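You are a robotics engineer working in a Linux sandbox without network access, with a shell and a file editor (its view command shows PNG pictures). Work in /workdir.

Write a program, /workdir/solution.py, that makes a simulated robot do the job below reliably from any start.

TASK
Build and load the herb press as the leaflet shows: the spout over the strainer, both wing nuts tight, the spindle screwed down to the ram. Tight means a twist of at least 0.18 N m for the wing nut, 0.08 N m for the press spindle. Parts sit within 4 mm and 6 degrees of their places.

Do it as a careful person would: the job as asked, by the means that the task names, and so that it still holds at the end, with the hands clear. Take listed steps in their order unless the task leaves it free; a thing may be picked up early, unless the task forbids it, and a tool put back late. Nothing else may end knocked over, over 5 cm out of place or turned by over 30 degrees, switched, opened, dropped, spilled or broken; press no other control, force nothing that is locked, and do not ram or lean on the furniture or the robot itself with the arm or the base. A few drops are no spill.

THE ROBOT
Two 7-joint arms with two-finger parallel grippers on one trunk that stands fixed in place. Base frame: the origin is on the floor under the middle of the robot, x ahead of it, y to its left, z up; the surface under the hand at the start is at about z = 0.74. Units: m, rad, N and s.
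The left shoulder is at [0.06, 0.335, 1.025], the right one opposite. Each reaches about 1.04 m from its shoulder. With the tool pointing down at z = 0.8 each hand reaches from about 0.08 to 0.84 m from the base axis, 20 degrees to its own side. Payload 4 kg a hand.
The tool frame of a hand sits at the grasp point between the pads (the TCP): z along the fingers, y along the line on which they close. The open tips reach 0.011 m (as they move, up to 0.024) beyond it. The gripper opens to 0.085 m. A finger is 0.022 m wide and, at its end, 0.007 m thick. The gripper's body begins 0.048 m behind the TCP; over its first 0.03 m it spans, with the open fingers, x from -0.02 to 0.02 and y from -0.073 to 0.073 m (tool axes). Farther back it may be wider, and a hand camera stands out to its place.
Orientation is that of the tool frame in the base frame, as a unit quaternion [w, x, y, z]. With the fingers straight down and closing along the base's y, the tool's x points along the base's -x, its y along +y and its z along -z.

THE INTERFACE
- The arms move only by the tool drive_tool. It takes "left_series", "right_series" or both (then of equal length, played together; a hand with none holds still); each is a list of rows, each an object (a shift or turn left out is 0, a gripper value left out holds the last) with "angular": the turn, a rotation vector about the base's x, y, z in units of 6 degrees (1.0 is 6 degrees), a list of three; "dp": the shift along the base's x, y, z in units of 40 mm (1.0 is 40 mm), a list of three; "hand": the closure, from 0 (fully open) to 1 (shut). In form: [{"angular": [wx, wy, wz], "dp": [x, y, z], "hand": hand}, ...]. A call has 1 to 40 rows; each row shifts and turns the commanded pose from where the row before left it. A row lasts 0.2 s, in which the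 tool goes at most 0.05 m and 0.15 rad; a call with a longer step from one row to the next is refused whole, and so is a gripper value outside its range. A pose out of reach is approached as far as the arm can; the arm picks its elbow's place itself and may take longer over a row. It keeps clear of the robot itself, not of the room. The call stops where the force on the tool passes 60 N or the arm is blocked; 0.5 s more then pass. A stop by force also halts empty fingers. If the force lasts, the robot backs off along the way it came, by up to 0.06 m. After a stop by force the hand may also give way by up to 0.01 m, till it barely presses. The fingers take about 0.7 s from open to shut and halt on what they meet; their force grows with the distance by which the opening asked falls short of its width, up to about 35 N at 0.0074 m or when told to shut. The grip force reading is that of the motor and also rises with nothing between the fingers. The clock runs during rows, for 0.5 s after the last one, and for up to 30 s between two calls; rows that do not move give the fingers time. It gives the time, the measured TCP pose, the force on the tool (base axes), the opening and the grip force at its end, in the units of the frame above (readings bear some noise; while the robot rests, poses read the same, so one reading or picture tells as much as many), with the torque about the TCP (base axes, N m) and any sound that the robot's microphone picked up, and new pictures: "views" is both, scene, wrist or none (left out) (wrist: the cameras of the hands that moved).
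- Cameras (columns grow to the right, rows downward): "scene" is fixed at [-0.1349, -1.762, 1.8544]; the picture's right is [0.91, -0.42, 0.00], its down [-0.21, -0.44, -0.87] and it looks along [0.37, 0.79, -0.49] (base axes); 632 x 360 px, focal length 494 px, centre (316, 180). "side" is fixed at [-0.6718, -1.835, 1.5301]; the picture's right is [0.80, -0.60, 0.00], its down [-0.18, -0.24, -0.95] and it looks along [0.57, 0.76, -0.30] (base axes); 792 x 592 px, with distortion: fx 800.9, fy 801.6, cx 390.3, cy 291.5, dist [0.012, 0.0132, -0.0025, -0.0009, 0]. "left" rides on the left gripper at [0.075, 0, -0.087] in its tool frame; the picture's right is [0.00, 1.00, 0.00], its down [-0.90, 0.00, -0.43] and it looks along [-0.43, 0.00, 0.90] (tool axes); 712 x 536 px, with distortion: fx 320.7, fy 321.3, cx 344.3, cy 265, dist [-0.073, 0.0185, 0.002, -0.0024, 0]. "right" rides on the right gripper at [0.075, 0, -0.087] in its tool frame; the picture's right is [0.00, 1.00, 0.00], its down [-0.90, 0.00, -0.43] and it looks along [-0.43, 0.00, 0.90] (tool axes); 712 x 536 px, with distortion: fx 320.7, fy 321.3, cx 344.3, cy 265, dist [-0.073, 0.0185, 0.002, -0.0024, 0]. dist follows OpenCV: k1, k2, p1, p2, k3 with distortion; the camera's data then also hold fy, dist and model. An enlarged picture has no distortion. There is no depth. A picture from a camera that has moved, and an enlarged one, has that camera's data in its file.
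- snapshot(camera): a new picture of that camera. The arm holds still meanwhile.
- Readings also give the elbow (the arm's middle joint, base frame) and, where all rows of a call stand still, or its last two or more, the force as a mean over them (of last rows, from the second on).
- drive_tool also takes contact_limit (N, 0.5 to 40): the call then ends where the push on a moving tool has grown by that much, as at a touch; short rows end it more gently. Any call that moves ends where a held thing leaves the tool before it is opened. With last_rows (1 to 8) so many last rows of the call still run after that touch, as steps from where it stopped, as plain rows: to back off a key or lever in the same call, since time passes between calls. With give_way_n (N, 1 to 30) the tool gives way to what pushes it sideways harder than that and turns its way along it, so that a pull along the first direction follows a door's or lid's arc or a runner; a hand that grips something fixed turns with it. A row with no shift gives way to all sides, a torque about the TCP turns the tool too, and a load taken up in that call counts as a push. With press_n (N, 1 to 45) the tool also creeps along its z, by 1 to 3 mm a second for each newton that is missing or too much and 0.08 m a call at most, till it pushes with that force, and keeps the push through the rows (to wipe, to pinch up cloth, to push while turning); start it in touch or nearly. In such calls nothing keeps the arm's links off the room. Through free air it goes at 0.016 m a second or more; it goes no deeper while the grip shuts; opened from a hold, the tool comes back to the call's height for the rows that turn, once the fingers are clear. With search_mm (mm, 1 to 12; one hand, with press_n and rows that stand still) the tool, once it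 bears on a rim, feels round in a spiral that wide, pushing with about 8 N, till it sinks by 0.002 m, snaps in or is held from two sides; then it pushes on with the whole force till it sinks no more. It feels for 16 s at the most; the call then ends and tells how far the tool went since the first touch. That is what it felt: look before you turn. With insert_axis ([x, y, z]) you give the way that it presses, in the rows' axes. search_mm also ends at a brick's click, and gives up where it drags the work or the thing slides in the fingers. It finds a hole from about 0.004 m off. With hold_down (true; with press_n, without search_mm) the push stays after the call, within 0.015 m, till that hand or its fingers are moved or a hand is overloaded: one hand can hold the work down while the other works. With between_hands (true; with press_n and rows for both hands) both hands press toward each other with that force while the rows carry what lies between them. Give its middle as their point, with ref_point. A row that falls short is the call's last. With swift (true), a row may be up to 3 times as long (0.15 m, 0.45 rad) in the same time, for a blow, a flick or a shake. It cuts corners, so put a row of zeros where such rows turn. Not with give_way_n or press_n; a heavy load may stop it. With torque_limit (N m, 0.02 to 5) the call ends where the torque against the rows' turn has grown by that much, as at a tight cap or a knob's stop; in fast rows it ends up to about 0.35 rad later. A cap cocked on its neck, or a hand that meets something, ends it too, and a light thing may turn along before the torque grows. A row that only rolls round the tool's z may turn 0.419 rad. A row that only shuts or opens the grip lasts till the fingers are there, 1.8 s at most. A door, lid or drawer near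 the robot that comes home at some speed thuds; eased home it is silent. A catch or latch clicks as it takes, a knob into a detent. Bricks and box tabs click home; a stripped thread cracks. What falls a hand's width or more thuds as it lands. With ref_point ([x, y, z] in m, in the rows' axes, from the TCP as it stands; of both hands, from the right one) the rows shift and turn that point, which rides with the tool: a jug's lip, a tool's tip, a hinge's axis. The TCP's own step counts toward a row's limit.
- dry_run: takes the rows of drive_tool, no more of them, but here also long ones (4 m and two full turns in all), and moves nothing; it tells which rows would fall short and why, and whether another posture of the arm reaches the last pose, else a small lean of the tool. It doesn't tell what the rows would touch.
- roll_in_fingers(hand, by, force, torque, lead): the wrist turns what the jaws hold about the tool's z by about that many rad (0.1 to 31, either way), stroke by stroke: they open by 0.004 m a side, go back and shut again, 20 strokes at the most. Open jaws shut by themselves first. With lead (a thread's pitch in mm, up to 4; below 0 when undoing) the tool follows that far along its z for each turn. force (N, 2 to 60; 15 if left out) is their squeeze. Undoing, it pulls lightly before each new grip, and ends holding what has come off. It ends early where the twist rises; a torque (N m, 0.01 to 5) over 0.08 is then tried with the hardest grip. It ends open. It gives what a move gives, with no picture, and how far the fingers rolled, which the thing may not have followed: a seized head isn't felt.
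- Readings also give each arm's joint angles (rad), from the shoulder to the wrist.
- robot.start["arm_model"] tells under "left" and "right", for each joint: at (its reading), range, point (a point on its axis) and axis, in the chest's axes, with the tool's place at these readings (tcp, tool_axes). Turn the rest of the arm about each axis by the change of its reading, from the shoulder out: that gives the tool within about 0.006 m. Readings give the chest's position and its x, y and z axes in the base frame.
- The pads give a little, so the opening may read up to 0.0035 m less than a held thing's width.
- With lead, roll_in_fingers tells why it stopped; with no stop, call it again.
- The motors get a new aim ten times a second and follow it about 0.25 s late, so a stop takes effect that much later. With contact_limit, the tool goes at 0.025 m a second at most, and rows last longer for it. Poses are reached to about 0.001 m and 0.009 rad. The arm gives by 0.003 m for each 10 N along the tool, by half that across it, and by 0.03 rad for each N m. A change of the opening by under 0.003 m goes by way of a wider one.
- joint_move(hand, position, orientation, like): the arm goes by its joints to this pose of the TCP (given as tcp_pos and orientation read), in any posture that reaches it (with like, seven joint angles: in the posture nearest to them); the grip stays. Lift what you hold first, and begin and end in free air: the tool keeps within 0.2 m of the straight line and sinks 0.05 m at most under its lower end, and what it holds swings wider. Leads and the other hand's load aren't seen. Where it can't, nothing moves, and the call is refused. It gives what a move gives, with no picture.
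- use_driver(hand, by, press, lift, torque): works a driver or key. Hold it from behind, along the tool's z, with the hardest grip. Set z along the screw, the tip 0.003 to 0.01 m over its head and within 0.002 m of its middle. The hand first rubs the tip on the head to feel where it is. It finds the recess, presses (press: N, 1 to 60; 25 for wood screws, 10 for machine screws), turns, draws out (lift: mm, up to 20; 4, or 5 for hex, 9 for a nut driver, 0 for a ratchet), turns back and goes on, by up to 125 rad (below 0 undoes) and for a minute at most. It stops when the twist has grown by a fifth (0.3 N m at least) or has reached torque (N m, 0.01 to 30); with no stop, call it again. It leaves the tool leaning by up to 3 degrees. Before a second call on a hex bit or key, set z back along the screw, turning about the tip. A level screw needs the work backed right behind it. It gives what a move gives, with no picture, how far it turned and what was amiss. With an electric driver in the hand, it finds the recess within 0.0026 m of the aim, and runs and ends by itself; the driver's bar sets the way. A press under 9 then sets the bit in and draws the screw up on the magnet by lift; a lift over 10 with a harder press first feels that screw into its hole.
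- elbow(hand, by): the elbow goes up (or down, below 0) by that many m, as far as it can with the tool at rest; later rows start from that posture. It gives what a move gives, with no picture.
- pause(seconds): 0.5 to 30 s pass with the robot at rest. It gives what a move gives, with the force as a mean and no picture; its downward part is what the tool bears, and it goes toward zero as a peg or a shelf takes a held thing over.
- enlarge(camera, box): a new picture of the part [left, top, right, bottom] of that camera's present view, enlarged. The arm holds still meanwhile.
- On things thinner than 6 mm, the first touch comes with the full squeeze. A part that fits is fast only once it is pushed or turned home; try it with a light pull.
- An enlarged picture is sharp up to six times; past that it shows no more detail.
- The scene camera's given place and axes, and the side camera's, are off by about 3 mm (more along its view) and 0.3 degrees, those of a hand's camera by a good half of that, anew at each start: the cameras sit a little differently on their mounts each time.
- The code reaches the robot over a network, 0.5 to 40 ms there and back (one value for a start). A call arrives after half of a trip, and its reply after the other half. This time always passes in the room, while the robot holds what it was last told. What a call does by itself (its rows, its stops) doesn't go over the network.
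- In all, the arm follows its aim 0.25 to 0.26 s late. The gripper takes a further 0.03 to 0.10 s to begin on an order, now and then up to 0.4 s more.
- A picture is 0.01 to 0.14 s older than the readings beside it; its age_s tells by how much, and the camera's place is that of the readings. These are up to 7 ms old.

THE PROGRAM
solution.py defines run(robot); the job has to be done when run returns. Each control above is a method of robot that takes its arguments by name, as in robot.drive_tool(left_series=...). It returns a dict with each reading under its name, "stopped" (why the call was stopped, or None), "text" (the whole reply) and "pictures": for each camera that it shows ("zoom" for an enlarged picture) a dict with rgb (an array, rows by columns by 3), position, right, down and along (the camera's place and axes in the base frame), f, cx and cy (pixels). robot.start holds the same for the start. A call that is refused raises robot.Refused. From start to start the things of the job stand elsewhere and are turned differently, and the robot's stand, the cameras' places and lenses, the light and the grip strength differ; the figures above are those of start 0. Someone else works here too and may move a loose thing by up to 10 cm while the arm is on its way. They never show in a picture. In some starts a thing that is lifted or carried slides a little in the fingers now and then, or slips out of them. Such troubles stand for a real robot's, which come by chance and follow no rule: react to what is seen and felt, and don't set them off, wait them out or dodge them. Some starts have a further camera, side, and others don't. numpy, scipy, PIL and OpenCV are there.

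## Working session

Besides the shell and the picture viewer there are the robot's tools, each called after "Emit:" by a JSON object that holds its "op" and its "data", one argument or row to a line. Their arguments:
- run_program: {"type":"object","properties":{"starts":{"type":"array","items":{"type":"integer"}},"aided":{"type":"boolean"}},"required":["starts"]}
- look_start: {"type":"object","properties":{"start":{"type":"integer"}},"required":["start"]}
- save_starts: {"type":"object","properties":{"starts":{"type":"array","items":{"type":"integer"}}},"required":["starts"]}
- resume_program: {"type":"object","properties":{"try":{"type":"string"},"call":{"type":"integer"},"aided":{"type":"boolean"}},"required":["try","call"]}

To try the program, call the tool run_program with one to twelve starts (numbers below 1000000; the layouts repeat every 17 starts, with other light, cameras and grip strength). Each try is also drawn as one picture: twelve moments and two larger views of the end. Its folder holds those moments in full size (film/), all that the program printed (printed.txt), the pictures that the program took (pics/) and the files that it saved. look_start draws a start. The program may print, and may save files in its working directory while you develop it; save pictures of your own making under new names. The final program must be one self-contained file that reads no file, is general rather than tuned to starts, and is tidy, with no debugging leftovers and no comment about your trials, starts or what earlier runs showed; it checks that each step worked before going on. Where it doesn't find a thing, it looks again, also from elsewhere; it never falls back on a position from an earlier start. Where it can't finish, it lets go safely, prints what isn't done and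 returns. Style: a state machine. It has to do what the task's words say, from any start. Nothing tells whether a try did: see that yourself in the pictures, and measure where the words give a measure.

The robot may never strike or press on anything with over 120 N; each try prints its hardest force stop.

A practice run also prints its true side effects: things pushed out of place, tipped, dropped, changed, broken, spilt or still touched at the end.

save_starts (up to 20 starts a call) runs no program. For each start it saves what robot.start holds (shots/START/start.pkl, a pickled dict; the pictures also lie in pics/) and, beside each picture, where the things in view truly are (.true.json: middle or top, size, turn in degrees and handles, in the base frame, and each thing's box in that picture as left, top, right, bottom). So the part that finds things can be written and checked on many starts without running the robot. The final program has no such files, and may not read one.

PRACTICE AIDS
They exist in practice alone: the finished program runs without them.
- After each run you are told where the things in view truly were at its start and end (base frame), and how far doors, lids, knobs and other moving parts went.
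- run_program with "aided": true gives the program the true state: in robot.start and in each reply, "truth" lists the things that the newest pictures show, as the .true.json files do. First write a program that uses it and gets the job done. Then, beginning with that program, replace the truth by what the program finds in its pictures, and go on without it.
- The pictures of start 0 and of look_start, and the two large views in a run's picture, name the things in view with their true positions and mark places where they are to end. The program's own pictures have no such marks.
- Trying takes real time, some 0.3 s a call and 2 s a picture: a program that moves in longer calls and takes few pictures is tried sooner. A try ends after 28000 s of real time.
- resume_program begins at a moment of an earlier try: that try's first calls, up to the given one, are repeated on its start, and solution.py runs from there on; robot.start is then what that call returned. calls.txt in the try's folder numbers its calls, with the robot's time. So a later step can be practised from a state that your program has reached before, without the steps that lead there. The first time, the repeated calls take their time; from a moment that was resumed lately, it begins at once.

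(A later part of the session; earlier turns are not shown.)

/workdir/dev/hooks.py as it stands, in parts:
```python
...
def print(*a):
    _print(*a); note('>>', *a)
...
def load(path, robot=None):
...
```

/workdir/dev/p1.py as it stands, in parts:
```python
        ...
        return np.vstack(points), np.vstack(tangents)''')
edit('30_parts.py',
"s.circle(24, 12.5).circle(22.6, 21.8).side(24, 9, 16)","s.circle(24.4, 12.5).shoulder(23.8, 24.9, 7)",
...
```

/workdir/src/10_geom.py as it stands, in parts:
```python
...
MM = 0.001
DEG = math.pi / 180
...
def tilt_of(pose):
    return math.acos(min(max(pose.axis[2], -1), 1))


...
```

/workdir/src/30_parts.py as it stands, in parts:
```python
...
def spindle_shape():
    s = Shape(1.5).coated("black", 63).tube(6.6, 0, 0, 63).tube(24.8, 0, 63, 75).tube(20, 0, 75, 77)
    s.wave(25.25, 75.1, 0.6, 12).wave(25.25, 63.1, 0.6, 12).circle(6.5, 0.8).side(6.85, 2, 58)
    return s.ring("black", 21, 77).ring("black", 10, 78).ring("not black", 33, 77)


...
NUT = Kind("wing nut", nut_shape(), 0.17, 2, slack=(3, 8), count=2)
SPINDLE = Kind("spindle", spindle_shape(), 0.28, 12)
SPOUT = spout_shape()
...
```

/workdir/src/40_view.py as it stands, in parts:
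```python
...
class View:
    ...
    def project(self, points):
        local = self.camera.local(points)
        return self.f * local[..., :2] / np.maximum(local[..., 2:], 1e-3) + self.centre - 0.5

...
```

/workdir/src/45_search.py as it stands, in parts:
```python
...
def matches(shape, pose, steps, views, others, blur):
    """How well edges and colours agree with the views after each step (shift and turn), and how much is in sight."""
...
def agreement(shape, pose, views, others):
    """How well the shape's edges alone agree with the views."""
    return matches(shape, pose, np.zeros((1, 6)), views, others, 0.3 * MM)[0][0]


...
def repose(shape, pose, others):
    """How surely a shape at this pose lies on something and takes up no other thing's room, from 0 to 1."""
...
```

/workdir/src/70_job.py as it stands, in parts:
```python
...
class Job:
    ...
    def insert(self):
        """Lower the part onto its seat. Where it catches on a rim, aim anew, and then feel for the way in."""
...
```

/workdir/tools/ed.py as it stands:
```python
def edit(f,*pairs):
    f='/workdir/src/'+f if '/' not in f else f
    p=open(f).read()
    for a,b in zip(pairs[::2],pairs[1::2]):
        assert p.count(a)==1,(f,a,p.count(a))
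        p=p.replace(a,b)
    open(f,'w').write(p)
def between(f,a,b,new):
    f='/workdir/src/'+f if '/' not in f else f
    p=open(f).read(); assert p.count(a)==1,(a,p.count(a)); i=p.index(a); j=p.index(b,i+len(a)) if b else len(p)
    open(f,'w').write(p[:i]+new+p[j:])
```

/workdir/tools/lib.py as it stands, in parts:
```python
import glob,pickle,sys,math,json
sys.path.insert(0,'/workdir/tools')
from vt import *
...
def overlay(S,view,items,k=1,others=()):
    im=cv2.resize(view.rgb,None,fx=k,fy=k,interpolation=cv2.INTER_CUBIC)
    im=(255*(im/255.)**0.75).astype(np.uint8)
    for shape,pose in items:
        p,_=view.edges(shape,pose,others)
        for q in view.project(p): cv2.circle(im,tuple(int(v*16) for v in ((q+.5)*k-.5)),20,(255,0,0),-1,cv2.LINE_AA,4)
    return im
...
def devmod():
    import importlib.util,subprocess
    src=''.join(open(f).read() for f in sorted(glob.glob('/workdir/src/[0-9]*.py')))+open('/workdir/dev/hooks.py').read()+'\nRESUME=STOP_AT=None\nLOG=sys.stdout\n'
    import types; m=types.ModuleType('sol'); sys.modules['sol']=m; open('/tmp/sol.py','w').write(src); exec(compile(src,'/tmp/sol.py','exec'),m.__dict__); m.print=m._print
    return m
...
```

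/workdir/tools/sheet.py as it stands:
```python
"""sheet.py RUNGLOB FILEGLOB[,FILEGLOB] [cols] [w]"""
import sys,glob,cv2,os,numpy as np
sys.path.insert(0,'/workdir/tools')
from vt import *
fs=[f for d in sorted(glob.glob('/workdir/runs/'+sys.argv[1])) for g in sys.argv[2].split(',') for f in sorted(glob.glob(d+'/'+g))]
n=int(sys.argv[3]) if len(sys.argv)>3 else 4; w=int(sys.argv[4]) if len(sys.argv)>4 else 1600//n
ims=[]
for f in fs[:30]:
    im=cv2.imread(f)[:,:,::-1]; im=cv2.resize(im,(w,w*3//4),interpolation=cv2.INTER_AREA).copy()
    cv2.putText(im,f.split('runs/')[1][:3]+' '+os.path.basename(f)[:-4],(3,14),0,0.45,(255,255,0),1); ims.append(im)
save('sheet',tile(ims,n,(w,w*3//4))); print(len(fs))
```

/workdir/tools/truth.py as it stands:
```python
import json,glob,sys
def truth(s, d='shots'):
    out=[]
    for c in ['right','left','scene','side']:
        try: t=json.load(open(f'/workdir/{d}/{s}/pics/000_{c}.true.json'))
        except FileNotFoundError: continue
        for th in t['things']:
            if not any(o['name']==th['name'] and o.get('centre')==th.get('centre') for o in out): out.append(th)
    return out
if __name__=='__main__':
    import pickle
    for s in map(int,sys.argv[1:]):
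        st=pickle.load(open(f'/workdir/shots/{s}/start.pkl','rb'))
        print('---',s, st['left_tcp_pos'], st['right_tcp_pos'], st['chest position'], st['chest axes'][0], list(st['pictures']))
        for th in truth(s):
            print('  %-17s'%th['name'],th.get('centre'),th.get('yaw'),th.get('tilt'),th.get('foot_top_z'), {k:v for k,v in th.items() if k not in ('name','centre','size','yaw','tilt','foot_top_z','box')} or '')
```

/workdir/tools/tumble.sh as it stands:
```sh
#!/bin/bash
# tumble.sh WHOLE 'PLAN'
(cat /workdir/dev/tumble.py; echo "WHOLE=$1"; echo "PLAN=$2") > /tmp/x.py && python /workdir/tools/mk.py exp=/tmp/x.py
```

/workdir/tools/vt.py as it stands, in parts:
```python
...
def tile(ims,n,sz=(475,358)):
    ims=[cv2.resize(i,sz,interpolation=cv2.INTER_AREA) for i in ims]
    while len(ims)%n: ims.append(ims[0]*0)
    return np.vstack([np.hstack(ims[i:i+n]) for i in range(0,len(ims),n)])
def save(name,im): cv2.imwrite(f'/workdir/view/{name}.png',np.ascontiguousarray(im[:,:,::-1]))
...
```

```bash
cd /workdir; for d in runs/038*; do echo == $d; grep -E '^DROP|^>>|^track|^plan' $d/log.txt | cut -c1-130; done; python tools/sheet.py '038_start7' 'v*_track_*.jpg' 5 300
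```

```text
== runs/038_start1
plan right cost 0.00713 grip 0 0.0515 direct True open 0.0655 yaw 130 lean 0.0827
plan right cost 0.00489 grip 0 0.0515 direct True open 0.0655 yaw 130 lean 0
DROP spindle 0 50 tilt 0.256 [0.5166 0.1398 0.8280]
track spindle [0.5164 0.1408 0.7402] 0.577 [0.5162 0.1406 0.7779] tilt 0.363
plan left cost 0.00173 grip 0 0.0515 direct True open 0.0655 yaw -131 lean 0
plan left cost 9.47e-05 grip 0 0.0515 direct True open 0.0655 yaw -131 lean 0
DROP spindle 4 100 tilt 4.12 [0.5172 0.1394 0.8775]
track spindle [0.5192 0.1396 0.7398] 0.588 [0.5194 0.1396 0.7778] tilt 0.193
>> righted spindle real 262
>> Not done: spout over the strainer
== runs/038_start11
plan right cost 0.164 grip 0 0.0515 direct True open 0.0655 yaw 107 lean 0.767
plan right cost 0.16 grip 0 0.0515 direct True open 0.0655 yaw 107 lean 0
DROP spindle 0 50 tilt 0.413 [0.6015 -0.2694 0.8332]
track spindle [0.6027 -0.2693 0.7449] 0.541 [0.6030 -0.2692 0.7838] tilt 0.117
plan right cost 0.16 grip 0 0.0515 direct True open 0.0655 yaw -71.4 lean 0
plan right cost 0.16 grip 0 0.0515 direct True open 0.0655 yaw -71.5 lean 0
DROP spindle 4 100 tilt 4.23 [0.5910 -0.2675 0.8817]
track spindle [0.5921 -0.2698 0.7448] 0.562 [0.5927 -0.2695 0.7837] tilt 0.599
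>> righted spindle real 227
>> Not done: spout over the strainer
== runs/038_start4
plan right cost 0.0345 grip 0 0.0515 direct True open 0.0655 yaw 117 lean 0.343
plan right cost 0.0314 grip 0 0.0515 direct True open 0.0655 yaw 116 lean 0
DROP spindle 0 50 tilt 0.115 [0.5405 -0.2692 0.8336]
track spindle [0.5411 -0.2707 0.7449] 0.513 [0.5407 -0.2706 0.7835] tilt 0.148
plan right cost 0.0315 grip 0 0.0515 direct True open 0.0655 yaw -67.2 lean 0
plan right cost 0.0314 grip 0 0.0515 direct True open 0.0655 yaw -67.2 lean 0
DROP spindle 4 100 tilt 4.07 [0.5528 -0.2665 0.8836]
track spindle [0.5530 -0.2665 0.7446] 0.518 [0.5533 -0.2663 0.7838] tilt 0.438
>> righted spindle real 220
>> Not done: spout over the strainer
== runs/038_start7
plan right cost 1.45 grip 0.498 0.0515 direct True open 0.0655 yaw 107 lean 12
plan right cost 1.44 grip 0.498 0.0515 direct True open 0.0655 yaw 106 lean 12
DROP spindle 0 50 tilt 11.8 [0.4700 -0.1271 0.8286]
track spindle [0.4640 -0.0680 0.7400] 0.167 [0.4735 -0.0997 0.7572] tilt 72.8
track spindle [0.4640 0.0840 0.7508] 0.00863 [0.4571 0.1020 0.7754] tilt 176
track spindle [0.6480 -0.0840 0.7515] 0.00529 [0.6619 -0.0525 0.7754] tilt 88.5
track spindle [0.6160 -0.2600 0.7872] 0 [0.6068 -0.2629 0.8109] tilt 166
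track spindle [0.6880 -0.3280 0.7800] 0.000617 [0.6707 -0.3767 0.8072] tilt 44.2
track spindle [0.6920 -0.3360 0.7450] 0.0563 [0.7067 -0.3049 0.7671] tilt 84.5
>> find: the spindle is not to be seen
track spindle [0.7280 0.3400 0.7450] 0 [0.6900 0.3857 0.7696] tilt 87.7
track spindle [0.4440 0.0960 0.7510] 0 [0.4566 0.0974 0.7763] tilt 173
track spindle [0.6920 0.2880 0.7450] 0 [0.6704 0.2959 0.7475] tilt 90.7
track spindle [0.5600 0.3960 0.7769] 0.112 [0.5718 0.3968 0.7958] tilt 169
track spindle [0.4840 -0.0720 0.7400] 0.189 [0.4738 -0.1009 0.7570] tilt 75
track spindle [0.7080 0.3160 0.7702] 0.0799 [0.6977 0.3099 0.7902] tilt 78.6
>> find: the spindle is not to be seen
>> GAVE UP spindle
>> Not done: spout over the strainer
12
```

View /workdir/view/sheet.png

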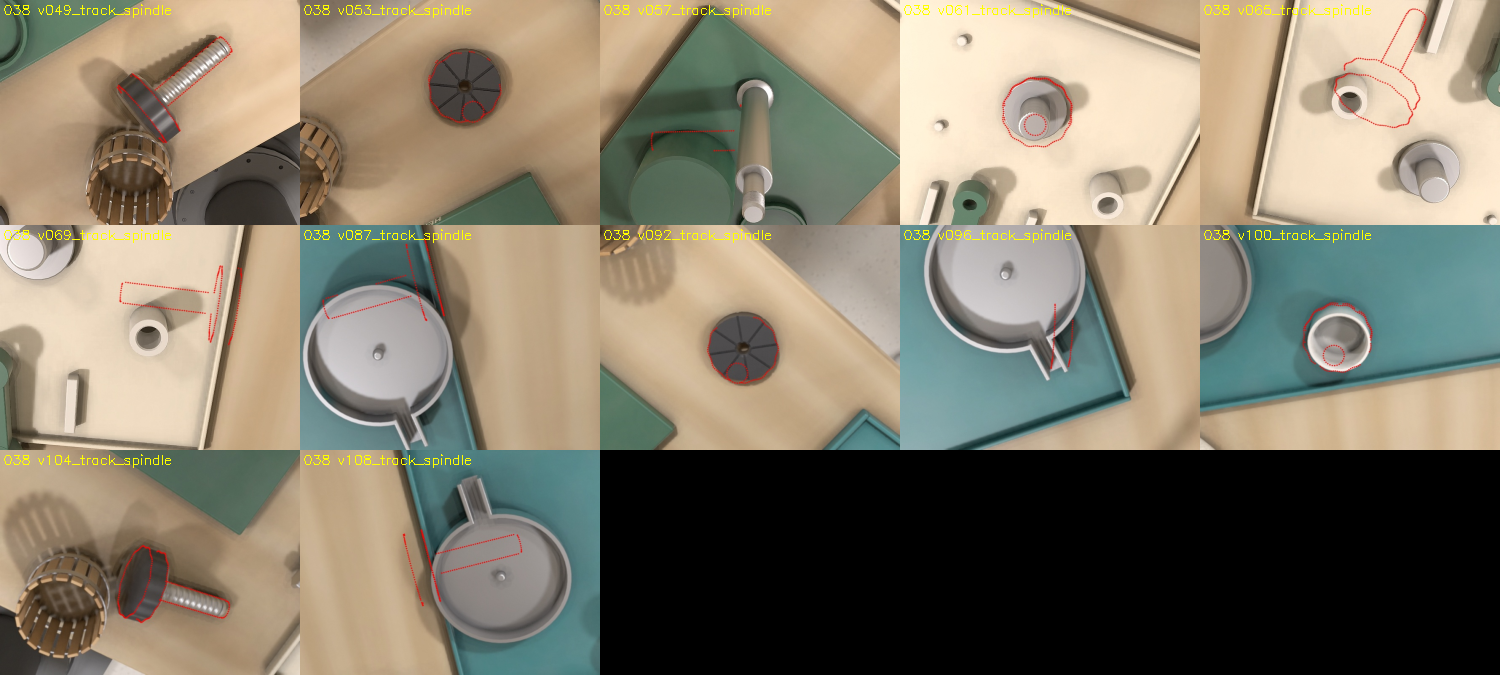

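```bash
cd /workdir; cat tools/lib.py; cat > dev/t50.py <<'EOF'
import sys,glob; sys.path.insert(0,'/workdir/tools')
from lib import *
for f in sorted(glob.glob('/workdir/runs/0*/v*_track_%s.pkl'%sys.argv[1])):
    try: d=load(f)
    except Exception as e: print(f,'ERR',e); continue
    if 'close' not in d: continue
    k=d['kind']; others=[(a.shape,p) for a,p in d['others']]; pose=d['pose']; vs=d['close']
    e,c,s=matches(k.shape,pose,np.zeros((1,6)),vs,others,0.5*MM)
    if e[0]*c[0]>0.08: print(f[14:],'tilt %.0f edges %.2f colours %.2f sight %.1f repose %.2f agree %.2f'%(tilt_of(pose)/DEG,e[0],c[0],s,repose(k.shape,pose,others),agreement(k.shape,pose,vs,others)),pose(k.shape.middle))
EOF
python dev/t50.py spindle
```

```text
import glob,pickle,sys,math,json
sys.path.insert(0,'/workdir/tools')
from vt import *
from truth import truth
def build(upto='99'):
    src=''.join(open(f).read() for f in sorted(glob.glob('/workdir/src/[0-9]*.py')) if f.split('/')[-1][:2]<=upto)
    import os
    if not os.path.exists('/workdir/dev/built.py') or open('/workdir/dev/built.py').read()!=src: open('/workdir/dev/built.py','w').write(src)
    sys.path.insert(0,'/workdir/dev')
    import built
    return built
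def overlay(S,view,items,k=1,others=()):
    im=cv2.resize(view.rgb,None,fx=k,fy=k,interpolation=cv2.INTER_CUBIC)
    im=(255*(im/255.)**0.75).astype(np.uint8)
    for shape,pose in items:
        p,_=view.edges(shape,pose,others)
        for q in view.project(p): cv2.circle(im,tuple(int(v*16) for v in ((q+.5)*k-.5)),20,(255,0,0),-1,cv2.LINE_AA,4)
    return im
class FakeArm:
    def __init__(s,S,hand,gap=0.085):
        s.hand=hand; s.gap=gap; s.mount_error=S.Pose(); s.mount=S.Pose([.0751,0,-.0875],S.rot(np.array([-349.1,-349.05,1542.15])/1000))
def record(S):
    c0=S.Shape.circle
    def circle(self,r,z,x=0,y=0,**k):
        self.__dict__.setdefault('circs',[]).append((r,z,x,y)); return c0(self,r,z,x,y,**k)
    S.Shape.circle=circle
def edge_report(S,shape,poses,views,others=(),reach=1.0,xy=0):
    rows={}
    if not isinstance(poses,list): poses=[poses]*len(views)
    for v,pose in zip(views,poses):
        pts,ac=v.edges(shape,pose,others)
        if len(pts)<8: continue
        off,con=v.find_edges(pts,ac,reach/1000)
        loc=pose.local(pts)*1000; a=ac@pose.R
        for l,aa,o,c in zip(loc,a,off,con):
            key=None
            for r,z,x,y in getattr(shape,'circs',[]):
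                if abs(np.hypot(l[0]-x,l[1]-y)-r)<1e-3 and abs(l[2]-z)<1e-3: key=('circle',r,z,x,y); break
            else:
                for r,m in shape.sides:
                    x,y=m[0,:2]*1000
                    if abs(np.hypot(l[0]-x,l[1]-y)-r*1000)<1e-3: key=('side',round(r*1000,2),0,round(x),round(y)); break
            if key: rad=S.unit([l[0]-x,l[1]-y,0])
            else:
                e=shape.edge_points*1000; j=np.argmin(np.linalg.norm(e-l,axis=1)); t=shape.edge_tangents[j]
                rad=S.unit(np.cross(t,[0,0,1])); rad=rad*np.sign(rad@l); key=('line',*(rad*(rad@l))[:2].round(0).astype(int).tolist(),round(float(l[2]),1) if abs(t[2])<1e-6 else 'slope')
            rows.setdefault(key,[]).append((aa@rad,aa[2],o*1000,c,*(aa[:2]*(key[0]!='line')*xy)))
    for k,r in sorted(rows.items(),key=str):
        r=np.array(r)
        if len(r)<8: continue
        w=r[:,3]**2/(r[:,3]**2+.12**2); x=np.zeros(4); A=r[:,[0,1,4,5]]
        for it in range(8):
            e=r[:,2]-A@x; ww=w/(1+(e/0.3)**2)
            x=np.linalg.solve(A.T@(A*ww[:,None])+0.02*np.eye(4),A.T@(ww*r[:,2]))
        print('   ',*k,'| n',len(r),('dr %.2f dz %.2f'+' dx %.2f dy %.2f'*xy)%tuple(x[:2+2*xy]),'con %.2f'%np.median(r[:,3]),'inl %.2f'%np.mean((abs(e)<.35)&(r[:,3]>.08)))
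NAMES={'press frame':'frame','press ram':'ram','press beam':'beam','brass collar':'collar','wing nut':'nut','press spindle':'spindle','stave basket':'basket','oil cup':'cup','brass strainer':'strainer','drip pan':'pan','drain disc':'disc','herb bag':'bag','teal parts tray':'teal','cream parts tray':'cream'}
def true_pose(S,t):
    k=NAMES[t['name']]
    pose=S.flat([*t['centre'][:2],t['foot_top_z'][0]],t['yaw']*S.DEG)
    if t['tilt']>1 and k in('beam','nut'): pose.p[2]=t['centre'][2]-.0103
    if k=='pan': pose=pose.shifted(pose.R[:,1]*.013)
    return k,pose
def devmod():
    import importlib.util,subprocess
    src=''.join(open(f).read() for f in sorted(glob.glob('/workdir/src/[0-9]*.py')))+open('/workdir/dev/hooks.py').read()+'\nRESUME=STOP_AT=None\nLOG=sys.stdout\n'
    import types; m=types.ModuleType('sol'); sys.modules['sol']=m; open('/tmp/sol.py','w').write(src); exec(compile(src,'/tmp/sol.py','exec'),m.__dict__); m.print=m._print
    return m
def ck(S,pat):
    return S.load(sorted(glob.glob('/workdir/runs/'+pat))[-1])[0]
def vrect(v,o,ur,vr,s=10,grid=2,R=np.eye(3),axes=(0,1)):
    c=v.camera; d=dict(position=c.p,right=c.R[:,0],down=c.R[:,1],along=c.R[:,2],f=v.f,cx=v.centre[0]-.5,cy=v.centre[1]-.5,rgb=v.rgb)
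    return rect(d,o,R[:,axes[0]],R[:,axes[1]],ur,vr,s,grid)
def picview(S,run,n,arm):
    d=glob.glob('/workdir/runs/'+run)[-1]
    p=json.load(open(f'{d}/pics/{n:03d}_zoom.json')); p['rgb']=cv2.imread(f'{d}/pics/{n:03d}_zoom.png')[:,:,::-1].copy()
    return S.View(p,arm)
/workdir/runs/026_start3/v299_track_spindle.pkl ERR name 'load' is not defined
/workdir/runs/026_start3/v303_track_spindle.pkl ERR name 'load' is not defined
/workdir/runs/026_start3/v307_track_spindle.pkl ERR name 'load' is not defined
/workdir/runs/026_start3/v311_track_spindle.pkl ERR name 'load' is not defined
/workdir/runs/026_start3/v315_track_spindle.pkl ERR name 'load' is not defined
/workdir/runs/026_start3/v320_track_spindle.pkl ERR name 'load' is not defined
/workdir/runs/026_start3/v338_track_spindle.pkl ERR name 'load' is not defined
/workdir/runs/026_start3/v342_track_spindle.pkl ERR name 'load' is not defined
/workdir/runs/026_start3/v347_track_spindle.pkl ERR name 'load' is not defined
/workdir/runs/026_start3/v351_track_spindle.pkl ERR name 'load' is not defined
/workdir/runs/026_start3/v355_track_spindle.pkl ERR name 'load' is not defined
/workdir/runs/026_start3/v360_track_spindle.pkl ERR name 'load' is not defined
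/workdir/runs/026_start3/v378_track_spindle.pkl ERR name 'load' is not defined
/workdir/runs/026_start3/v382_track_spindle.pkl ERR name 'load' is not defined
/workdir/runs/026_start3/v387_track_spindle.pkl ERR name 'load' is not defined
/workdir/runs/026_start3/v391_track_spindle.pkl ERR name 'load' is not defined
/workdir/runs/026_start3/v395_track_spindle.pkl ERR name 'load' is not defined
/workdir/runs/026_start3/v400_track_spindle.pkl ERR name 'load' is not defined
/workdir/runs/027_start2/v167_track_spindle.pkl ERR name 'load' is not defined
/workdir/runs/027_start2/v188_track_spindle.pkl ERR name 'load' is not defined
/workdir/runs/038_start1/v051_track_spindle.pkl ERR name 'load' is not defined
/workdir/runs/038_start1/v070_track_spindle.pkl ERR name 'load' is not defined
/workdir/runs/038_start11/v044_track_spindle.pkl ERR name 'load' is not defined
/workdir/runs/038_start11/v062_track_spindle.pkl ERR name 'load' is not defined
/workdir/runs/038_start4/v045_track_spindle.pkl ERR name 'load' is not defined
/workdir/runs/038_start4/v063_track_spindle.pkl ERR name 'load' is not defined
/workdir/runs/038_start7/v049_track_spindle.pkl ERR name 'load' is not defined
/workdir/runs/038_start7/v053_track_spindle.pkl ERR name 'load' is not defined
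/workdir/runs/038_start7/v057_track_spindle.pkl ERR name 'load' is not defined
/workdir/runs/038_start7/v061_track_spindle.pkl ERR name 'load' is not defined
/workdir/runs/038_start7/v065_track_spindle.pkl ERR name 'load' is not defined
/workdir/runs/038_start7/v069_track_spindle.pkl ERR name 'load' is not defined
/workdir/runs/038_start7/v087_track_spindle.pkl ERR name 'load' is not defined
/workdir/runs/038_start7/v092_track_spindle.pkl ERR name 'load' is not defined
/workdir/runs/038_start7/v096_track_spindle.pkl ERR name 'load' is not defined
/workdir/runs/038_start7/v100_track_spindle.pkl ERR name 'load' is not defined
/workdir/runs/038_start7/v104_track_spindle.pkl ERR name 'load' is not defined
/workdir/runs/038_start7/v108_track_spindle.pkl ERR name 'load' is not defined
```

```bash
cd /workdir; cat > dev/t50.py <<'EOF'
import sys,glob; sys.path.insert(0,'/workdir/tools')
from lib import *
S=devmod(); MM,DEG=S.MM,S.DEG
for f in sorted(glob.glob('/workdir/runs/0*/v*_track_%s.pkl'%sys.argv[1])):
    try: d=S.load(f)
    except Exception as e: continue
    if 'close' not in d: continue
    k=d['kind']; others=[(a.shape,p) for a,p in d['others']]; pose=d['pose']; vs=d['close']
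    e,c,s=S.matches(k.shape,pose,np.zeros((1,6)),vs,others,0.5*MM)
    if e[0]*c[0]>float(sys.argv[2]) and S.tilt_of(pose)>float(sys.argv[3])*DEG: print(f[14:-4].replace('_track',''),'tilt %.0f edges %.2f col %.2f sight %.1f repose %.2f agree %.2f rel %.2f'%(S.tilt_of(pose)/DEG,e[0],c[0],s,S.repose(k.shape,pose,others),S.agreement(k.shape,pose,vs,others),e[0]*c[0]*S.repose(k.shape,pose,others)/k.least))
EOF
python dev/t50.py spindle 0.08 0
```

```text
026_start3/v299_spindle tilt 92 edges 0.23 col 0.50 sight 2.0 repose 0.00 agree 0.20 rel 0.00
026_start3/v303_spindle tilt 167 edges 0.29 col 0.58 sight 2.0 repose 0.00 agree 0.26 rel 0.00
026_start3/v307_spindle tilt 95 edges 0.17 col 0.58 sight 2.0 repose 0.00 agree 0.17 rel 0.00
026_start3/v311_spindle tilt 72 edges 0.39 col 0.67 sight 2.0 repose 1.00 agree 0.43 rel 0.94
026_start3/v315_spindle tilt 174 edges 0.44 col 0.52 sight 2.0 repose 0.00 agree 0.41 rel 0.00
026_start3/v338_spindle tilt 154 edges 0.28 col 0.50 sight 2.0 repose 0.00 agree 0.26 rel 0.00
026_start3/v342_spindle tilt 72 edges 0.30 col 0.71 sight 2.0 repose 0.99 agree 0.32 rel 0.75
026_start3/v347_spindle tilt 86 edges 0.27 col 0.41 sight 2.0 repose 0.00 agree 0.25 rel 0.00
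026_start3/v351_spindle tilt 174 edges 0.44 col 0.54 sight 2.0 repose 0.00 agree 0.42 rel 0.00
026_start3/v355_spindle tilt 93 edges 0.22 col 0.58 sight 2.0 repose 0.00 agree 0.22 rel 0.00
026_start3/v378_spindle tilt 72 edges 0.30 col 0.70 sight 2.0 repose 1.00 agree 0.32 rel 0.75
026_start3/v382_spindle tilt 161 edges 0.32 col 0.51 sight 2.0 repose 0.00 agree 0.28 rel 0.00
026_start3/v387_spindle tilt 84 edges 0.25 col 0.48 sight 2.0 repose 0.00 agree 0.22 rel 0.00
026_start3/v391_spindle tilt 175 edges 0.43 col 0.51 sight 2.0 repose 0.00 agree 0.41 rel 0.00
026_start3/v395_spindle tilt 95 edges 0.16 col 0.59 sight 2.0 repose 0.00 agree 0.15 rel 0.00
027_start2/v167_spindle tilt 180 edges 0.55 col 0.67 sight 2.0 repose 1.00 agree 0.63 rel 1.32
027_start2/v188_spindle tilt 72 edges 0.36 col 0.73 sight 2.0 repose 0.99 agree 0.42 rel 0.93
038_start1/v051_spindle tilt 0 edges 0.64 col 0.91 sight 2.0 repose 1.00 agree 0.73 rel 2.06
038_start1/v070_spindle tilt 0 edges 0.64 col 0.92 sight 2.0 repose 1.00 agree 0.74 rel 2.10
038_start11/v044_spindle tilt 0 edges 0.64 col 0.85 sight 2.0 repose 1.00 agree 0.73 rel 1.93
038_start11/v062_spindle tilt 1 edges 0.64 col 0.87 sight 2.0 repose 1.00 agree 0.75 rel 2.01
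038_start4/v045_spindle tilt 0 edges 0.61 col 0.84 sight 2.0 repose 1.00 agree 0.71 rel 1.83
038_start4/v063_spindle tilt 0 edges 0.63 col 0.83 sight 2.0 repose 1.00 agree 0.73 rel 1.85
038_start7/v049_spindle tilt 73 edges 0.29 col 0.57 sight 2.0 repose 1.00 agree 0.34 rel 0.59
038_start7/v053_spindle tilt 176 edges 0.29 col 0.87 sight 1.9 repose 0.03 agree 0.27 rel 0.03
038_start7/v087_spindle tilt 88 edges 0.25 col 0.32 sight 2.0 repose 0.00 agree 0.25 rel 0.00
038_start7/v092_spindle tilt 173 edges 0.32 col 0.82 sight 2.0 repose 0.00 agree 0.28 rel 0.00
038_start7/v100_spindle tilt 169 edges 0.27 col 0.42 sight 2.0 repose 1.00 agree 0.22 rel 0.40
038_start7/v104_spindle tilt 75 edges 0.28 col 0.67 sight 2.0 repose 1.00 agree 0.29 rel 0.68
038_start7/v108_spindle tilt 79 edges 0.27 col 0.31 sight 2.0 repose 0.95 agree 0.24 rel 0.29
```

```bash
cd /workdir; cat > dev/t51.py <<'EOF'
import sys,glob; sys.path.insert(0,'/workdir/tools')
from lib import *
S=devmod(); MM,DEG=S.MM,S.DEG
ims=[]
for f in ['038_start7/v049','038_start7/v104','027_start2/v188']:
    d=S.load(glob.glob('/workdir/runs/'+f+'_track*.pkl')[0]); k=d['kind']; others=[(a.shape,p) for a,p in d['others']]; pose=d['pose']
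    for v in d['close']:
        im=overlay(S,v,[(k.shape,pose)],1,others); c=v.project(pose(k.shape.middle)).astype(int); r=200
        im=cv2.copyMakeBorder(im,r,r,r,r,cv2.BORDER_CONSTANT); ims.append(cv2.resize(im[c[1]:c[1]+2*r,c[0]:c[0]+2*r],(520,520),interpolation=cv2.INTER_CUBIC))
save('sheet',tile(ims,3,(520,520)))
EOF
python dev/t51.py
```

```text
(no output)
```

View /workdir/view/sheet.png

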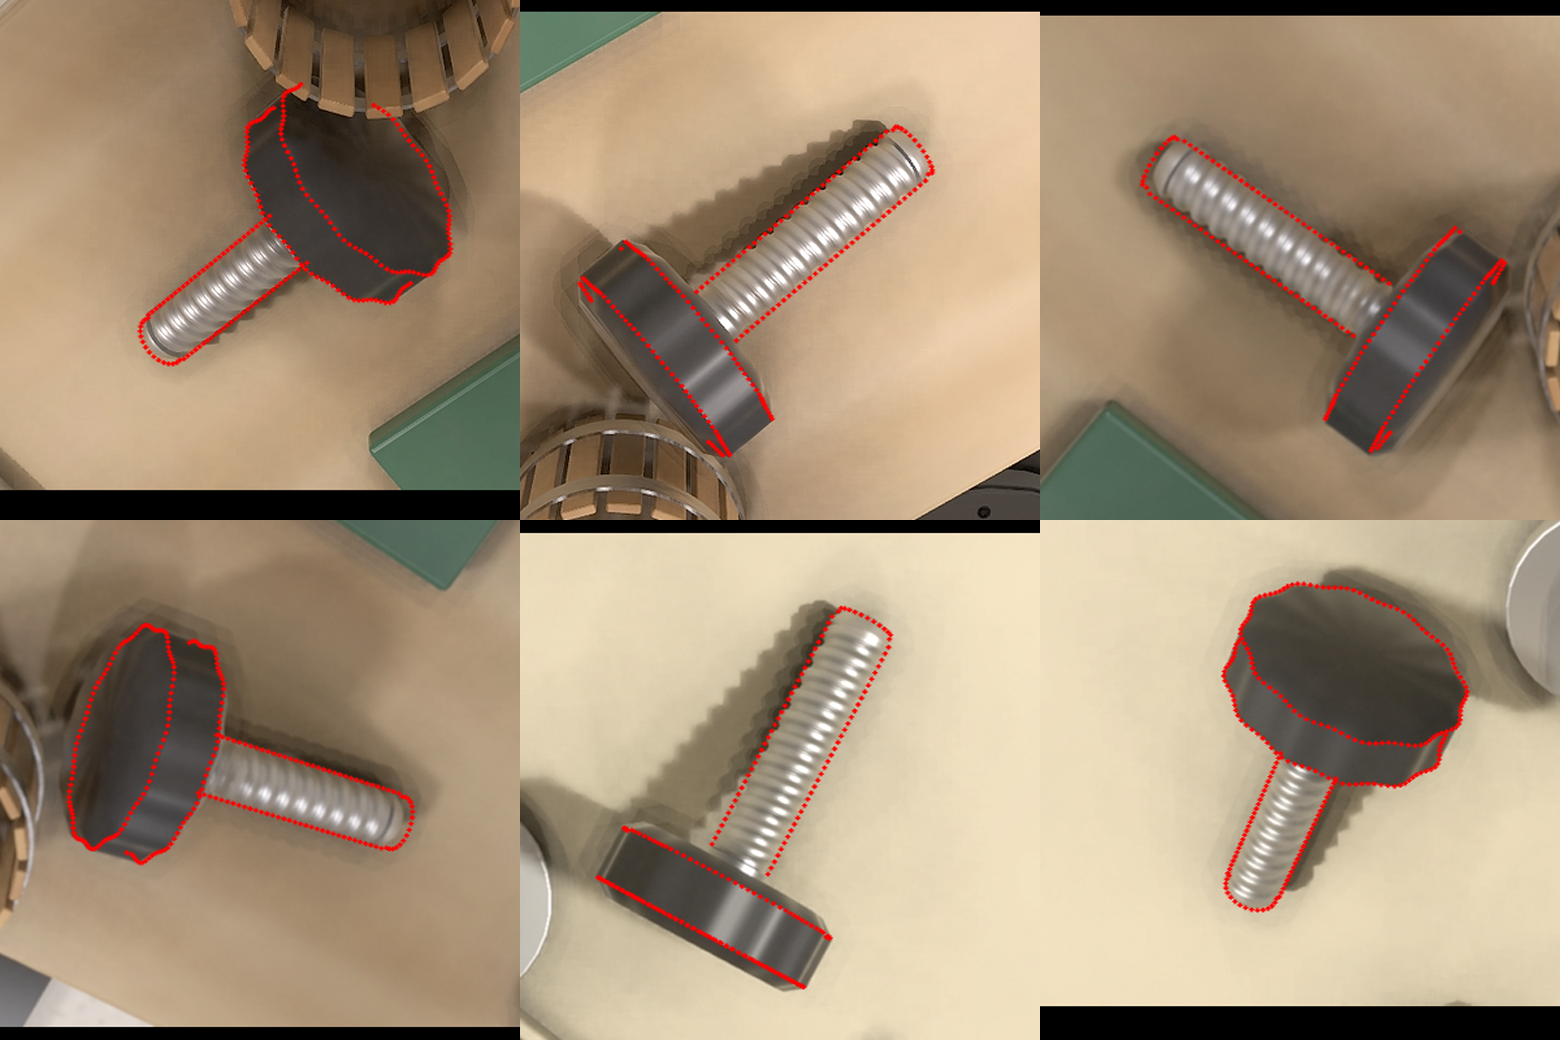

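```bash
cd /workdir; python - <<'EOF'
import sys; sys.path.insert(0,'/workdir/tools')
from ed import *
edit('30_parts.py','spindle_shape(), 0.28, 12)','spindle_shape(), 0.21, 12)')
EOF
cat dev/t10.py | head -40; grep -h '^found spindle' runs/03[3-7]*/log.txt | awk '{printf "%s ", $3}'; tools/tumble.sh False '{SPINDLE:[(14,50)]}'
```

```text
import sys; sys.path.insert(0,'/workdir/tools')
from lib import *
S=build('60'); from built import *
import time
np.set_printoptions(precision=1,suppress=True,linewidth=150)
K=dict(frame=FRAME,teal=TEAL_TRAY,cream=CREAM_TRAY,cup=CUP,strainer=STRAINER,pan=PAN,disc=DISC,bag=BAG,basket=BASKET,ram=RAM,beam=BEAM,collar=COLLAR,nut=NUT,spindle=SPINDLE)
for s in map(int,sys.argv[1:]):
    V=pickle.load(open(f'data/survey{s}.pkl','rb')); t0=time.time()
    arms={h:FakeArm(S,h) for h in('left','right')}
    views=[View(z,arms[h]) for h,z,p,R,g in V]
    for a in arms.values(): a.wood=wood_tone([v for v in views if v.arm is a])
    T=[(K[true_pose(S,t)[0]],true_pose(S,t)[1],t['tilt']) for t in truth(s) if t['name'] in NAMES]
    others=[]; line=[]; table=table_outline(views)
    for k in FIXTURES+(PAN,BEAM,DISC,SPINDLE,BAG,STRAINER,CUP,BASKET,RAM,COLLAR,NUT):
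        t1=time.time(); c=search(k,views,others,table,wanted=k.count)
        if k is FRAME:
            for a in arms.values(): calibrate(a,k.shape,c[0][1],[v for v in views if v.arm is a],[])
        others+=[(k.shape,p) for q,p in c[:k.count]]
        tr=[(p,tl) for kk,p,tl in T if kk is k]; good=[];bad=[]
        for q,p in c:
            d=[(np.linalg.norm((p(k.shape.middle)-x(k.shape.middle))[:2])*1000,x,tl) for x,tl in tr]
            if d and min(d,key=lambda e:e[0])[0]<8:
                e,x,tl=min(d,key=lambda e:e[0]); dy=abs(wrap((p.yaw-x.yaw)*k.fold)/max(k.fold,1))/DEG
                if dy<30: good.append('%.2f(%.1f z%.1f y%.0f t%.0f/%d)'%(q,e,(p.p[2]-x.p[2])*1000,dy,angle_between(p.axis,EZ)/DEG,tl)); continue
            bad.append('%.2f'%q+(str((p.p[:2]*100).round())+'%.0f'%(p.yaw/DEG) if not bad else ''))
        line.append(f"{k.name.split()[-1]} {' '.join(good)}{' MISS' if len(good)<len(tr) else ''}{' x'+bad[0] if bad else ''}")
    print(s,'%.0fs'%(time.time()-t0),'; '.join(line),flush=True)
0.571 0.591 0.618 0.65 0.579 0.612 0.581 0.48 0.569 0.514 0.567 0.592 0.597 0.624 0.608 0.481 0.483 0.573 0.591 0.611 0.481 0.575 0.591 0.584 2341 lines
```

Emit:
{"op": "run_program", "data": {
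  "starts": [7,9,12,14,16]
}}

```text
start 7: the program ran to its end; ended at 133 s after 49 calls; force stops 0; side effects: none; picture: runs/039_start7/film.png
truly, at the start (base frame, m): press frame middle [0.627, -0.012, 0.833], turned -94.0 degrees; oil cup middle [0.571, 0.404, 0.76], turned 138.0 degrees; brass strainer middle [0.637, 0.156, 0.749], turned 99.0 degrees; drip pan middle [0.679, 0.328, 0.757], turned 9.0 degrees; drain disc middle [0.458, 0.1, 0.745], turned -177.0 degrees; herb bag middle [0.816, 0.082, 0.752], turned 42.0 degrees; stave basket middle [0.439, -0.042, 0.767], turned -25.0 degrees; press ram middle [0.61, -0.28, 0.766], turned -90.0 degrees; press beam middle [0.586, -0.447, 0.761], turned 92.0 degrees; brass collar middle [0.414, -0.354, 0.744], turned 155.0 degrees; brass collar middle [0.431, -0.399, 0.744], turned 99.0 degrees; wing nut middle [0.77, -0.018, 0.75], turned -2.0 degrees; wing nut middle [0.54, -0.173, 0.75], turned -15.0 degrees; press spindle middle [0.705, -0.25, 0.784], turned -74.0 degrees; cream parts tray middle [0.595, -0.315, 0.76], turned -90.0 degrees; teal parts tray middle [0.579, 0.333, 0.746], turned -87.0 degrees
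truly, at the end (base frame, m): press frame middle [0.627, -0.012, 0.833], turned -94.0 degrees; oil cup middle [0.571, 0.404, 0.76], turned 138.0 degrees; brass strainer middle [0.637, 0.156, 0.749], turned 99.0 degrees; drip pan middle [0.679, 0.328, 0.757], turned 9.0 degrees; drain disc middle [0.458, 0.1, 0.745], turned -177.0 degrees; herb bag middle [0.816, 0.082, 0.752], turned 42.0 degrees; stave basket middle [0.439, -0.042, 0.767], turned -25.0 degrees; press ram middle [0.61, -0.28, 0.766], turned -90.0 degrees; press beam middle [0.586, -0.447, 0.761], turned 92.0 degrees; brass collar middle [0.414, -0.354, 0.744], turned 155.0 degrees; brass collar middle [0.431, -0.399, 0.744], turned 99.0 degrees; wing nut middle [0.77, -0.018, 0.75], turned -2.0 degrees; wing nut middle [0.54, -0.173, 0.75], turned -15.0 degrees; press spindle middle [0.469, -0.13, 0.779], turned 90.0 degrees; teal parts tray middle [0.579, 0.333, 0.746], turned -87.0 degrees; cream parts tray middle [0.595, -0.315, 0.76], turned -90.0 degrees
righted spindle real 198
Not done: spout over the strainer

start 9: the program ran to its end; ended at 136 s after 50 calls; force stops 0; side effects: none; picture: runs/039_start9/film.png
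truly, at the start (base frame, m): press frame middle [0.625, -0.005, 0.833], turned -90.0 degrees; oil cup middle [0.477, 0.029, 0.755], turned 172.0 degrees; brass strainer middle [0.529, 0.474, 0.749], turned -115.0 degrees; drip pan middle [0.709, 0.337, 0.758], turned 43.0 degrees; drain disc middle [0.538, 0.347, 0.75], turned 21.0 degrees; herb bag middle [0.637, 0.154, 0.752], turned -167.0 degrees; stave basket middle [0.664, -0.296, 0.772], turned 1.0 degrees; press ram middle [0.486, -0.166, 0.761], turned -54.0 degrees; press beam middle [0.539, -0.392, 0.767], turned 176.0 degrees; brass collar middle [0.803, -0.145, 0.744], turned -113.0 degrees; brass collar middle [0.47, -0.324, 0.749], turned 104.0 degrees; wing nut middle [0.701, -0.179, 0.752], turned 133.0 degrees; wing nut middle [0.415, -0.099, 0.75], turned -89.0 degrees; press spindle middle [0.762, -0.352, 0.779], turned -46.0 degrees; cream parts tray middle [0.595, -0.315, 0.76], turned -90.0 degrees; teal parts tray middle [0.595, 0.305, 0.746], turned -90.0 degrees
truly, at the end (base frame, m): press frame middle [0.625, -0.005, 0.833], turned -90.0 degrees; oil cup middle [0.477, 0.029, 0.755], turned 172.0 degrees; brass strainer middle [0.529, 0.474, 0.749], turned -115.0 degrees; drip pan middle [0.709, 0.337, 0.758], turned 43.0 degrees; drain disc middle [0.538, 0.347, 0.75], turned 21.0 degrees; herb bag middle [0.637, 0.154, 0.752], turned -167.0 degrees; stave basket middle [0.664, -0.296, 0.772], turned 1.0 degrees; press ram middle [0.486, -0.166, 0.761], turned -54.0 degrees; press beam middle [0.539, -0.392, 0.767], turned 176.0 degrees; brass collar middle [0.803, -0.145, 0.744], turned -113.0 degrees; brass collar middle [0.47, -0.324, 0.749], turned 104.0 degrees; wing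 nut middle [0.701, -0.179, 0.752], turned 133.0 degrees; wing nut middle [0.415, -0.099, 0.75], turned -89.0 degrees; press spindle middle [0.463, 0.118, 0.779], turned 171.0 degrees; cream parts tray middle [0.595, -0.315, 0.76], turned -90.0 degrees; teal parts tray middle [0.595, 0.305, 0.746], turned -90.0 degrees
righted spindle real 201
Not done: spout over the strainer

start 12: the program ran to its end; ended at 472 s after 133 calls; force stops 0; side effects: none; picture: runs/039_start12/film.png
truly, at the start (base frame, m): press frame middle [0.507, -0.085, 0.833], turned -82.0 degrees; oil cup middle [0.277, -0.01, 0.755], turned 82.0 degrees; brass strainer middle [0.346, 0.225, 0.754], turned -34.0 degrees; drip pan middle [0.556, 0.222, 0.757], turned -165.0 degrees; drain disc middle [0.433, 0.288, 0.75], turned 28.0 degrees; herb bag middle [0.35, 0.067, 0.752], turned -98.0 degrees; stave basket middle [0.347, -0.19, 0.767], turned -177.0 degrees; press ram middle [0.353, -0.041, 0.761], turned 114.0 degrees; press beam middle [0.441, -0.455, 0.764], turned 119.0 degrees; brass collar middle [0.331, -0.122, 0.744], turned -113.0 degrees; brass collar middle [0.554, -0.276, 0.749], turned 149.0 degrees; wing nut middle [0.462, -0.32, 0.755], turned 105.0 degrees; wing nut middle [0.27, -0.407, 0.75], turned 130.0 degrees; press spindle middle [0.636, -0.443, 0.779], turned -14.0 degrees; cream parts tray middle [0.462, -0.381, 0.76], turned -87.0 degrees; teal parts tray middle [0.458, 0.264, 0.746], turned -90.0 degrees
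truly, at the end (base frame, m): press frame middle [0.507, -0.085, 0.833], turned -82.0 degrees; oil cup middle [0.277, -0.01, 0.755], turned 82.0 degrees; brass strainer middle [0.346, 0.225, 0.754], turned -34.0 degrees; drip pan middle [0.556, 0.222, 0.757], turned -165.0 degrees; drain disc middle [0.433, 0.288, 0.75], turned 28.0 degrees; herb bag middle [0.35, 0.067, 0.752], turned -98.0 degrees; stave basket middle [0.347, -0.19, 0.767], turned -177.0 degrees; press ram middle [0.353, -0.041, 0.761], turned 114.0 degrees; press beam middle [0.441, -0.455, 0.764], turned 119.0 degrees; brass collar middle [0.331, -0.122, 0.744], turned -113.0 degrees; brass collar middle [0.554, -0.276, 0.749], turned 149.0 degrees; wing nut middle [0.462, -0.32, 0.755], turned 105.0 degrees; wing nut middle [0.27, -0.407, 0.75], turned 130.0 degrees; press spindle middle [0.612, 0.01, 0.784], turned 179.0 degrees; cream parts tray middle [0.462, -0.381, 0.76], turned -87.0 degrees; green face cloth middle [0.63, -0.575, 0.771]
find: the spindle is not to be seen
grasp: the fingers met something on their way down to the spindle
find: the spindle is not to be seen
GAVE UP spindle
Not done: spout over the strainer

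start 14: the program ran to its end; ended at 148 s after 53 calls; force stops 0; side effects: none; picture: runs/039_start14/film.png
truly, at the start (base frame, m): press frame middle [0.555, 0.088, 0.833], turned -90.0 degrees; oil cup middle [0.355, 0.088, 0.755], turned 4.0 degrees; brass strainer middle [0.378, 0.239, 0.749], turned -114.0 degrees; drip pan middle [0.591, 0.439, 0.757], turned 91.0 degrees; drain disc middle [0.421, 0.444, 0.75], turned 64.0 degrees; herb bag middle [0.741, 0.281, 0.752], turned 2.0 degrees; stave basket middle [0.414, -0.193, 0.772], turned 13.0 degrees; press ram middle [0.361, -0.065, 0.761], turned -108.0 degrees; press beam middle [0.472, -0.366, 0.759], turned 86.0 degrees; brass collar middle [0.349, 0.15, 0.744], turned -19.0 degrees; brass collar middle [0.518, -0.303, 0.749], turned 134.0 degrees; wing nut middle [0.397, 0.018, 0.75], turned 45.0 degrees; wing nut middle [0.405, -0.321, 0.755], turned 165.0 degrees; press spindle middle [0.599, -0.074, 0.779], turned 15.0 degrees; teal parts tray middle [0.485, 0.418, 0.746], turned -90.0 degrees; cream parts tray middle [0.495, -0.215, 0.76], turned -90.0 degrees
truly, at the end (base frame, m): press frame middle [0.555, 0.088, 0.833], turned -90.0 degrees; oil cup middle [0.355, 0.088, 0.755], turned 4.0 degrees; brass strainer middle [0.378, 0.239, 0.749], turned -114.0 degrees; drip pan middle [0.591, 0.439, 0.757], turned 91.0 degrees; drain disc middle [0.421, 0.444, 0.75], turned 64.0 degrees; herb bag middle [0.741, 0.281, 0.752], turned 2.0 degrees; stave basket middle [0.414, -0.193, 0.772], turned 13.0 degrees; press ram middle [0.361, -0.065, 0.761], turned -108.0 degrees; press beam middle [0.472, -0.366, 0.759], turned 86.0 degrees; brass collar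 middle [0.349, 0.15, 0.744], turned -19.0 degrees; brass collar middle [0.518, -0.303, 0.749], turned 134.0 degrees; wing nut middle [0.397, 0.018, 0.75], turned 45.0 degrees; wing nut middle [0.405, -0.321, 0.755], turned 165.0 degrees; press spindle middle [0.464, 0.352, 0.763], turned 126.0 degrees; teal parts tray middle [0.485, 0.418, 0.746], turned -90.0 degrees; green face cloth middle [0.68, -0.425, 0.771]
righted spindle real 205
Not done: spout over the strainer

start 16: the program ran to its end; ended at 155 s after 55 calls; force stops 0; side effects: none; picture: runs/039_start16/film.png
truly, at the start (base frame, m): press frame middle [0.578, 0.055, 0.833], turned -2.0 degrees; oil cup middle [0.314, 0.132, 0.755], turned 108.0 degrees; brass strainer middle [0.418, 0.51, 0.749], turned -18.0 degrees; drip pan middle [0.497, 0.28, 0.757], turned 0.0 degrees; drain disc middle [0.404, 0.13, 0.745], turned 139.0 degrees; herb bag middle [0.697, 0.236, 0.752], turned 82.0 degrees; stave basket middle [0.348, -0.106, 0.767], turned 93.0 degrees; press ram middle [0.578, -0.178, 0.766], turned 168.0 degrees; press beam middle [0.43, -0.378, 0.765], turned 27.0 degrees; brass collar middle [0.452, -0.259, 0.749], turned -85.0 degrees; brass collar middle [0.71, -0.188, 0.744], turned 165.0 degrees; wing nut middle [0.537, -0.086, 0.75], turned -116.0 degrees; wing nut middle [0.368, -0.014, 0.75], turned -119.0 degrees; press spindle middle [0.451, -0.134, 0.779], turned -17.0 degrees; cream parts tray middle [0.495, -0.265, 0.76], turned -90.0 degrees; teal parts tray middle [0.495, 0.355, 0.746], turned -90.0 degrees
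truly, at the end (base frame, m): press frame middle [0.578, 0.055, 0.833], turned -2.0 degrees; oil cup middle [0.314, 0.132, 0.755], turned 108.0 degrees; brass strainer middle [0.418, 0.51, 0.749], turned -18.0 degrees; drip pan middle [0.497, 0.28, 0.757], turned 0.0 degrees; drain disc middle [0.404, 0.13, 0.745], turned 139.0 degrees; herb bag middle [0.697, 0.236, 0.752], turned 82.0 degrees; stave basket middle [0.348, -0.106, 0.767], turned 93.0 degrees; press ram middle [0.578, -0.178, 0.766], turned 168.0 degrees; press beam middle [0.43, -0.378, 0.765], turned 27.0 degrees; brass collar middle [0.452, -0.259, 0.749], turned -85.0 degrees; brass collar middle [0.71, -0.188, 0.744], turned 165.0 degrees; wing nut middle [0.537, -0.086, 0.75], turned -116.0 degrees; wing nut middle [0.368, -0.014, 0.75], turned -119.0 degrees; press spindle middle [0.427, 0.411, 0.763], turned -43.0 degrees; teal parts tray middle [0.495, 0.355, 0.746], turned -90.0 degrees; green face cloth middle [0.679, -0.475, 0.771]
righted spindle real 207
Not done: spout over the strainer
```

```bash
cd /workdir; for s in 12 14 16; do echo == $s; awk '/^DROP/{f=1} f' runs/039_start$s/log.txt | grep -E '^DROP|^>>|^track|^plan|^carry|^load|^lowered|^   at' | cut -c1-130 | awk '!/^track/ || $6>0.12'; done; python tools/sheet.py '039_start1[246]' 'v*_track_*.jpg' 6 250
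```

```text
== 12
DROP spindle 14 50 tilt 14.2 [0.6790 0.0596 0.8284]
track spindle [0.5880 0.0120 0.7400] 0.146 [0.6078 0.0083 0.7849] tilt 173
>> find: the spindle is not to be seen
track spindle [0.5960 0.0120 0.7400] 0.341 [0.6122 0.0110 0.7833] tilt 162
plan right cost 70.3 grip 37 0.0132 direct False open 0.0272 yaw 89.8 lean 59.5
   at [0.6244 0.0126 0.8198] yaw -179.7 tilt 161 views 3 0.262
plan right cost 70.1 grip 36 0.0132 direct False open 0.0272 yaw 89.5 lean 59.3
   at [0.6244 0.0126 0.8199] yaw -179.9 tilt 161 views 4 0.253
>> grasp: the fingers met something on their way down to the spindle
track spindle [0.5920 0.0160 0.7400] 0.171 [0.6048 0.0071 0.7859] tilt 167
track spindle [0.6160 0.0040 0.7400] 0.177 [0.6058 0.0061 0.7852] tilt 167
>> find: the spindle is not to be seen
>> GAVE UP spindle
>> Not done: spout over the strainer
== 14
DROP spindle 14 50 tilt 13.9 [0.4866 0.3711 0.8349]
track spindle [0.4440 0.3320 0.7450] 0.312 [0.4643 0.3518 0.7626] tilt 72.5
>> righted spindle real 205
>> Not done: spout over the strainer
== 16
DROP spindle 14 50 tilt 14.1 [0.4161 0.3855 0.8346]
track spindle [0.4400 0.4400 0.7450] 0.268 [0.4276 0.4111 0.7628] tilt 72.7
>> righted spindle real 207
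>> Not done: spout over the strainer
17
```

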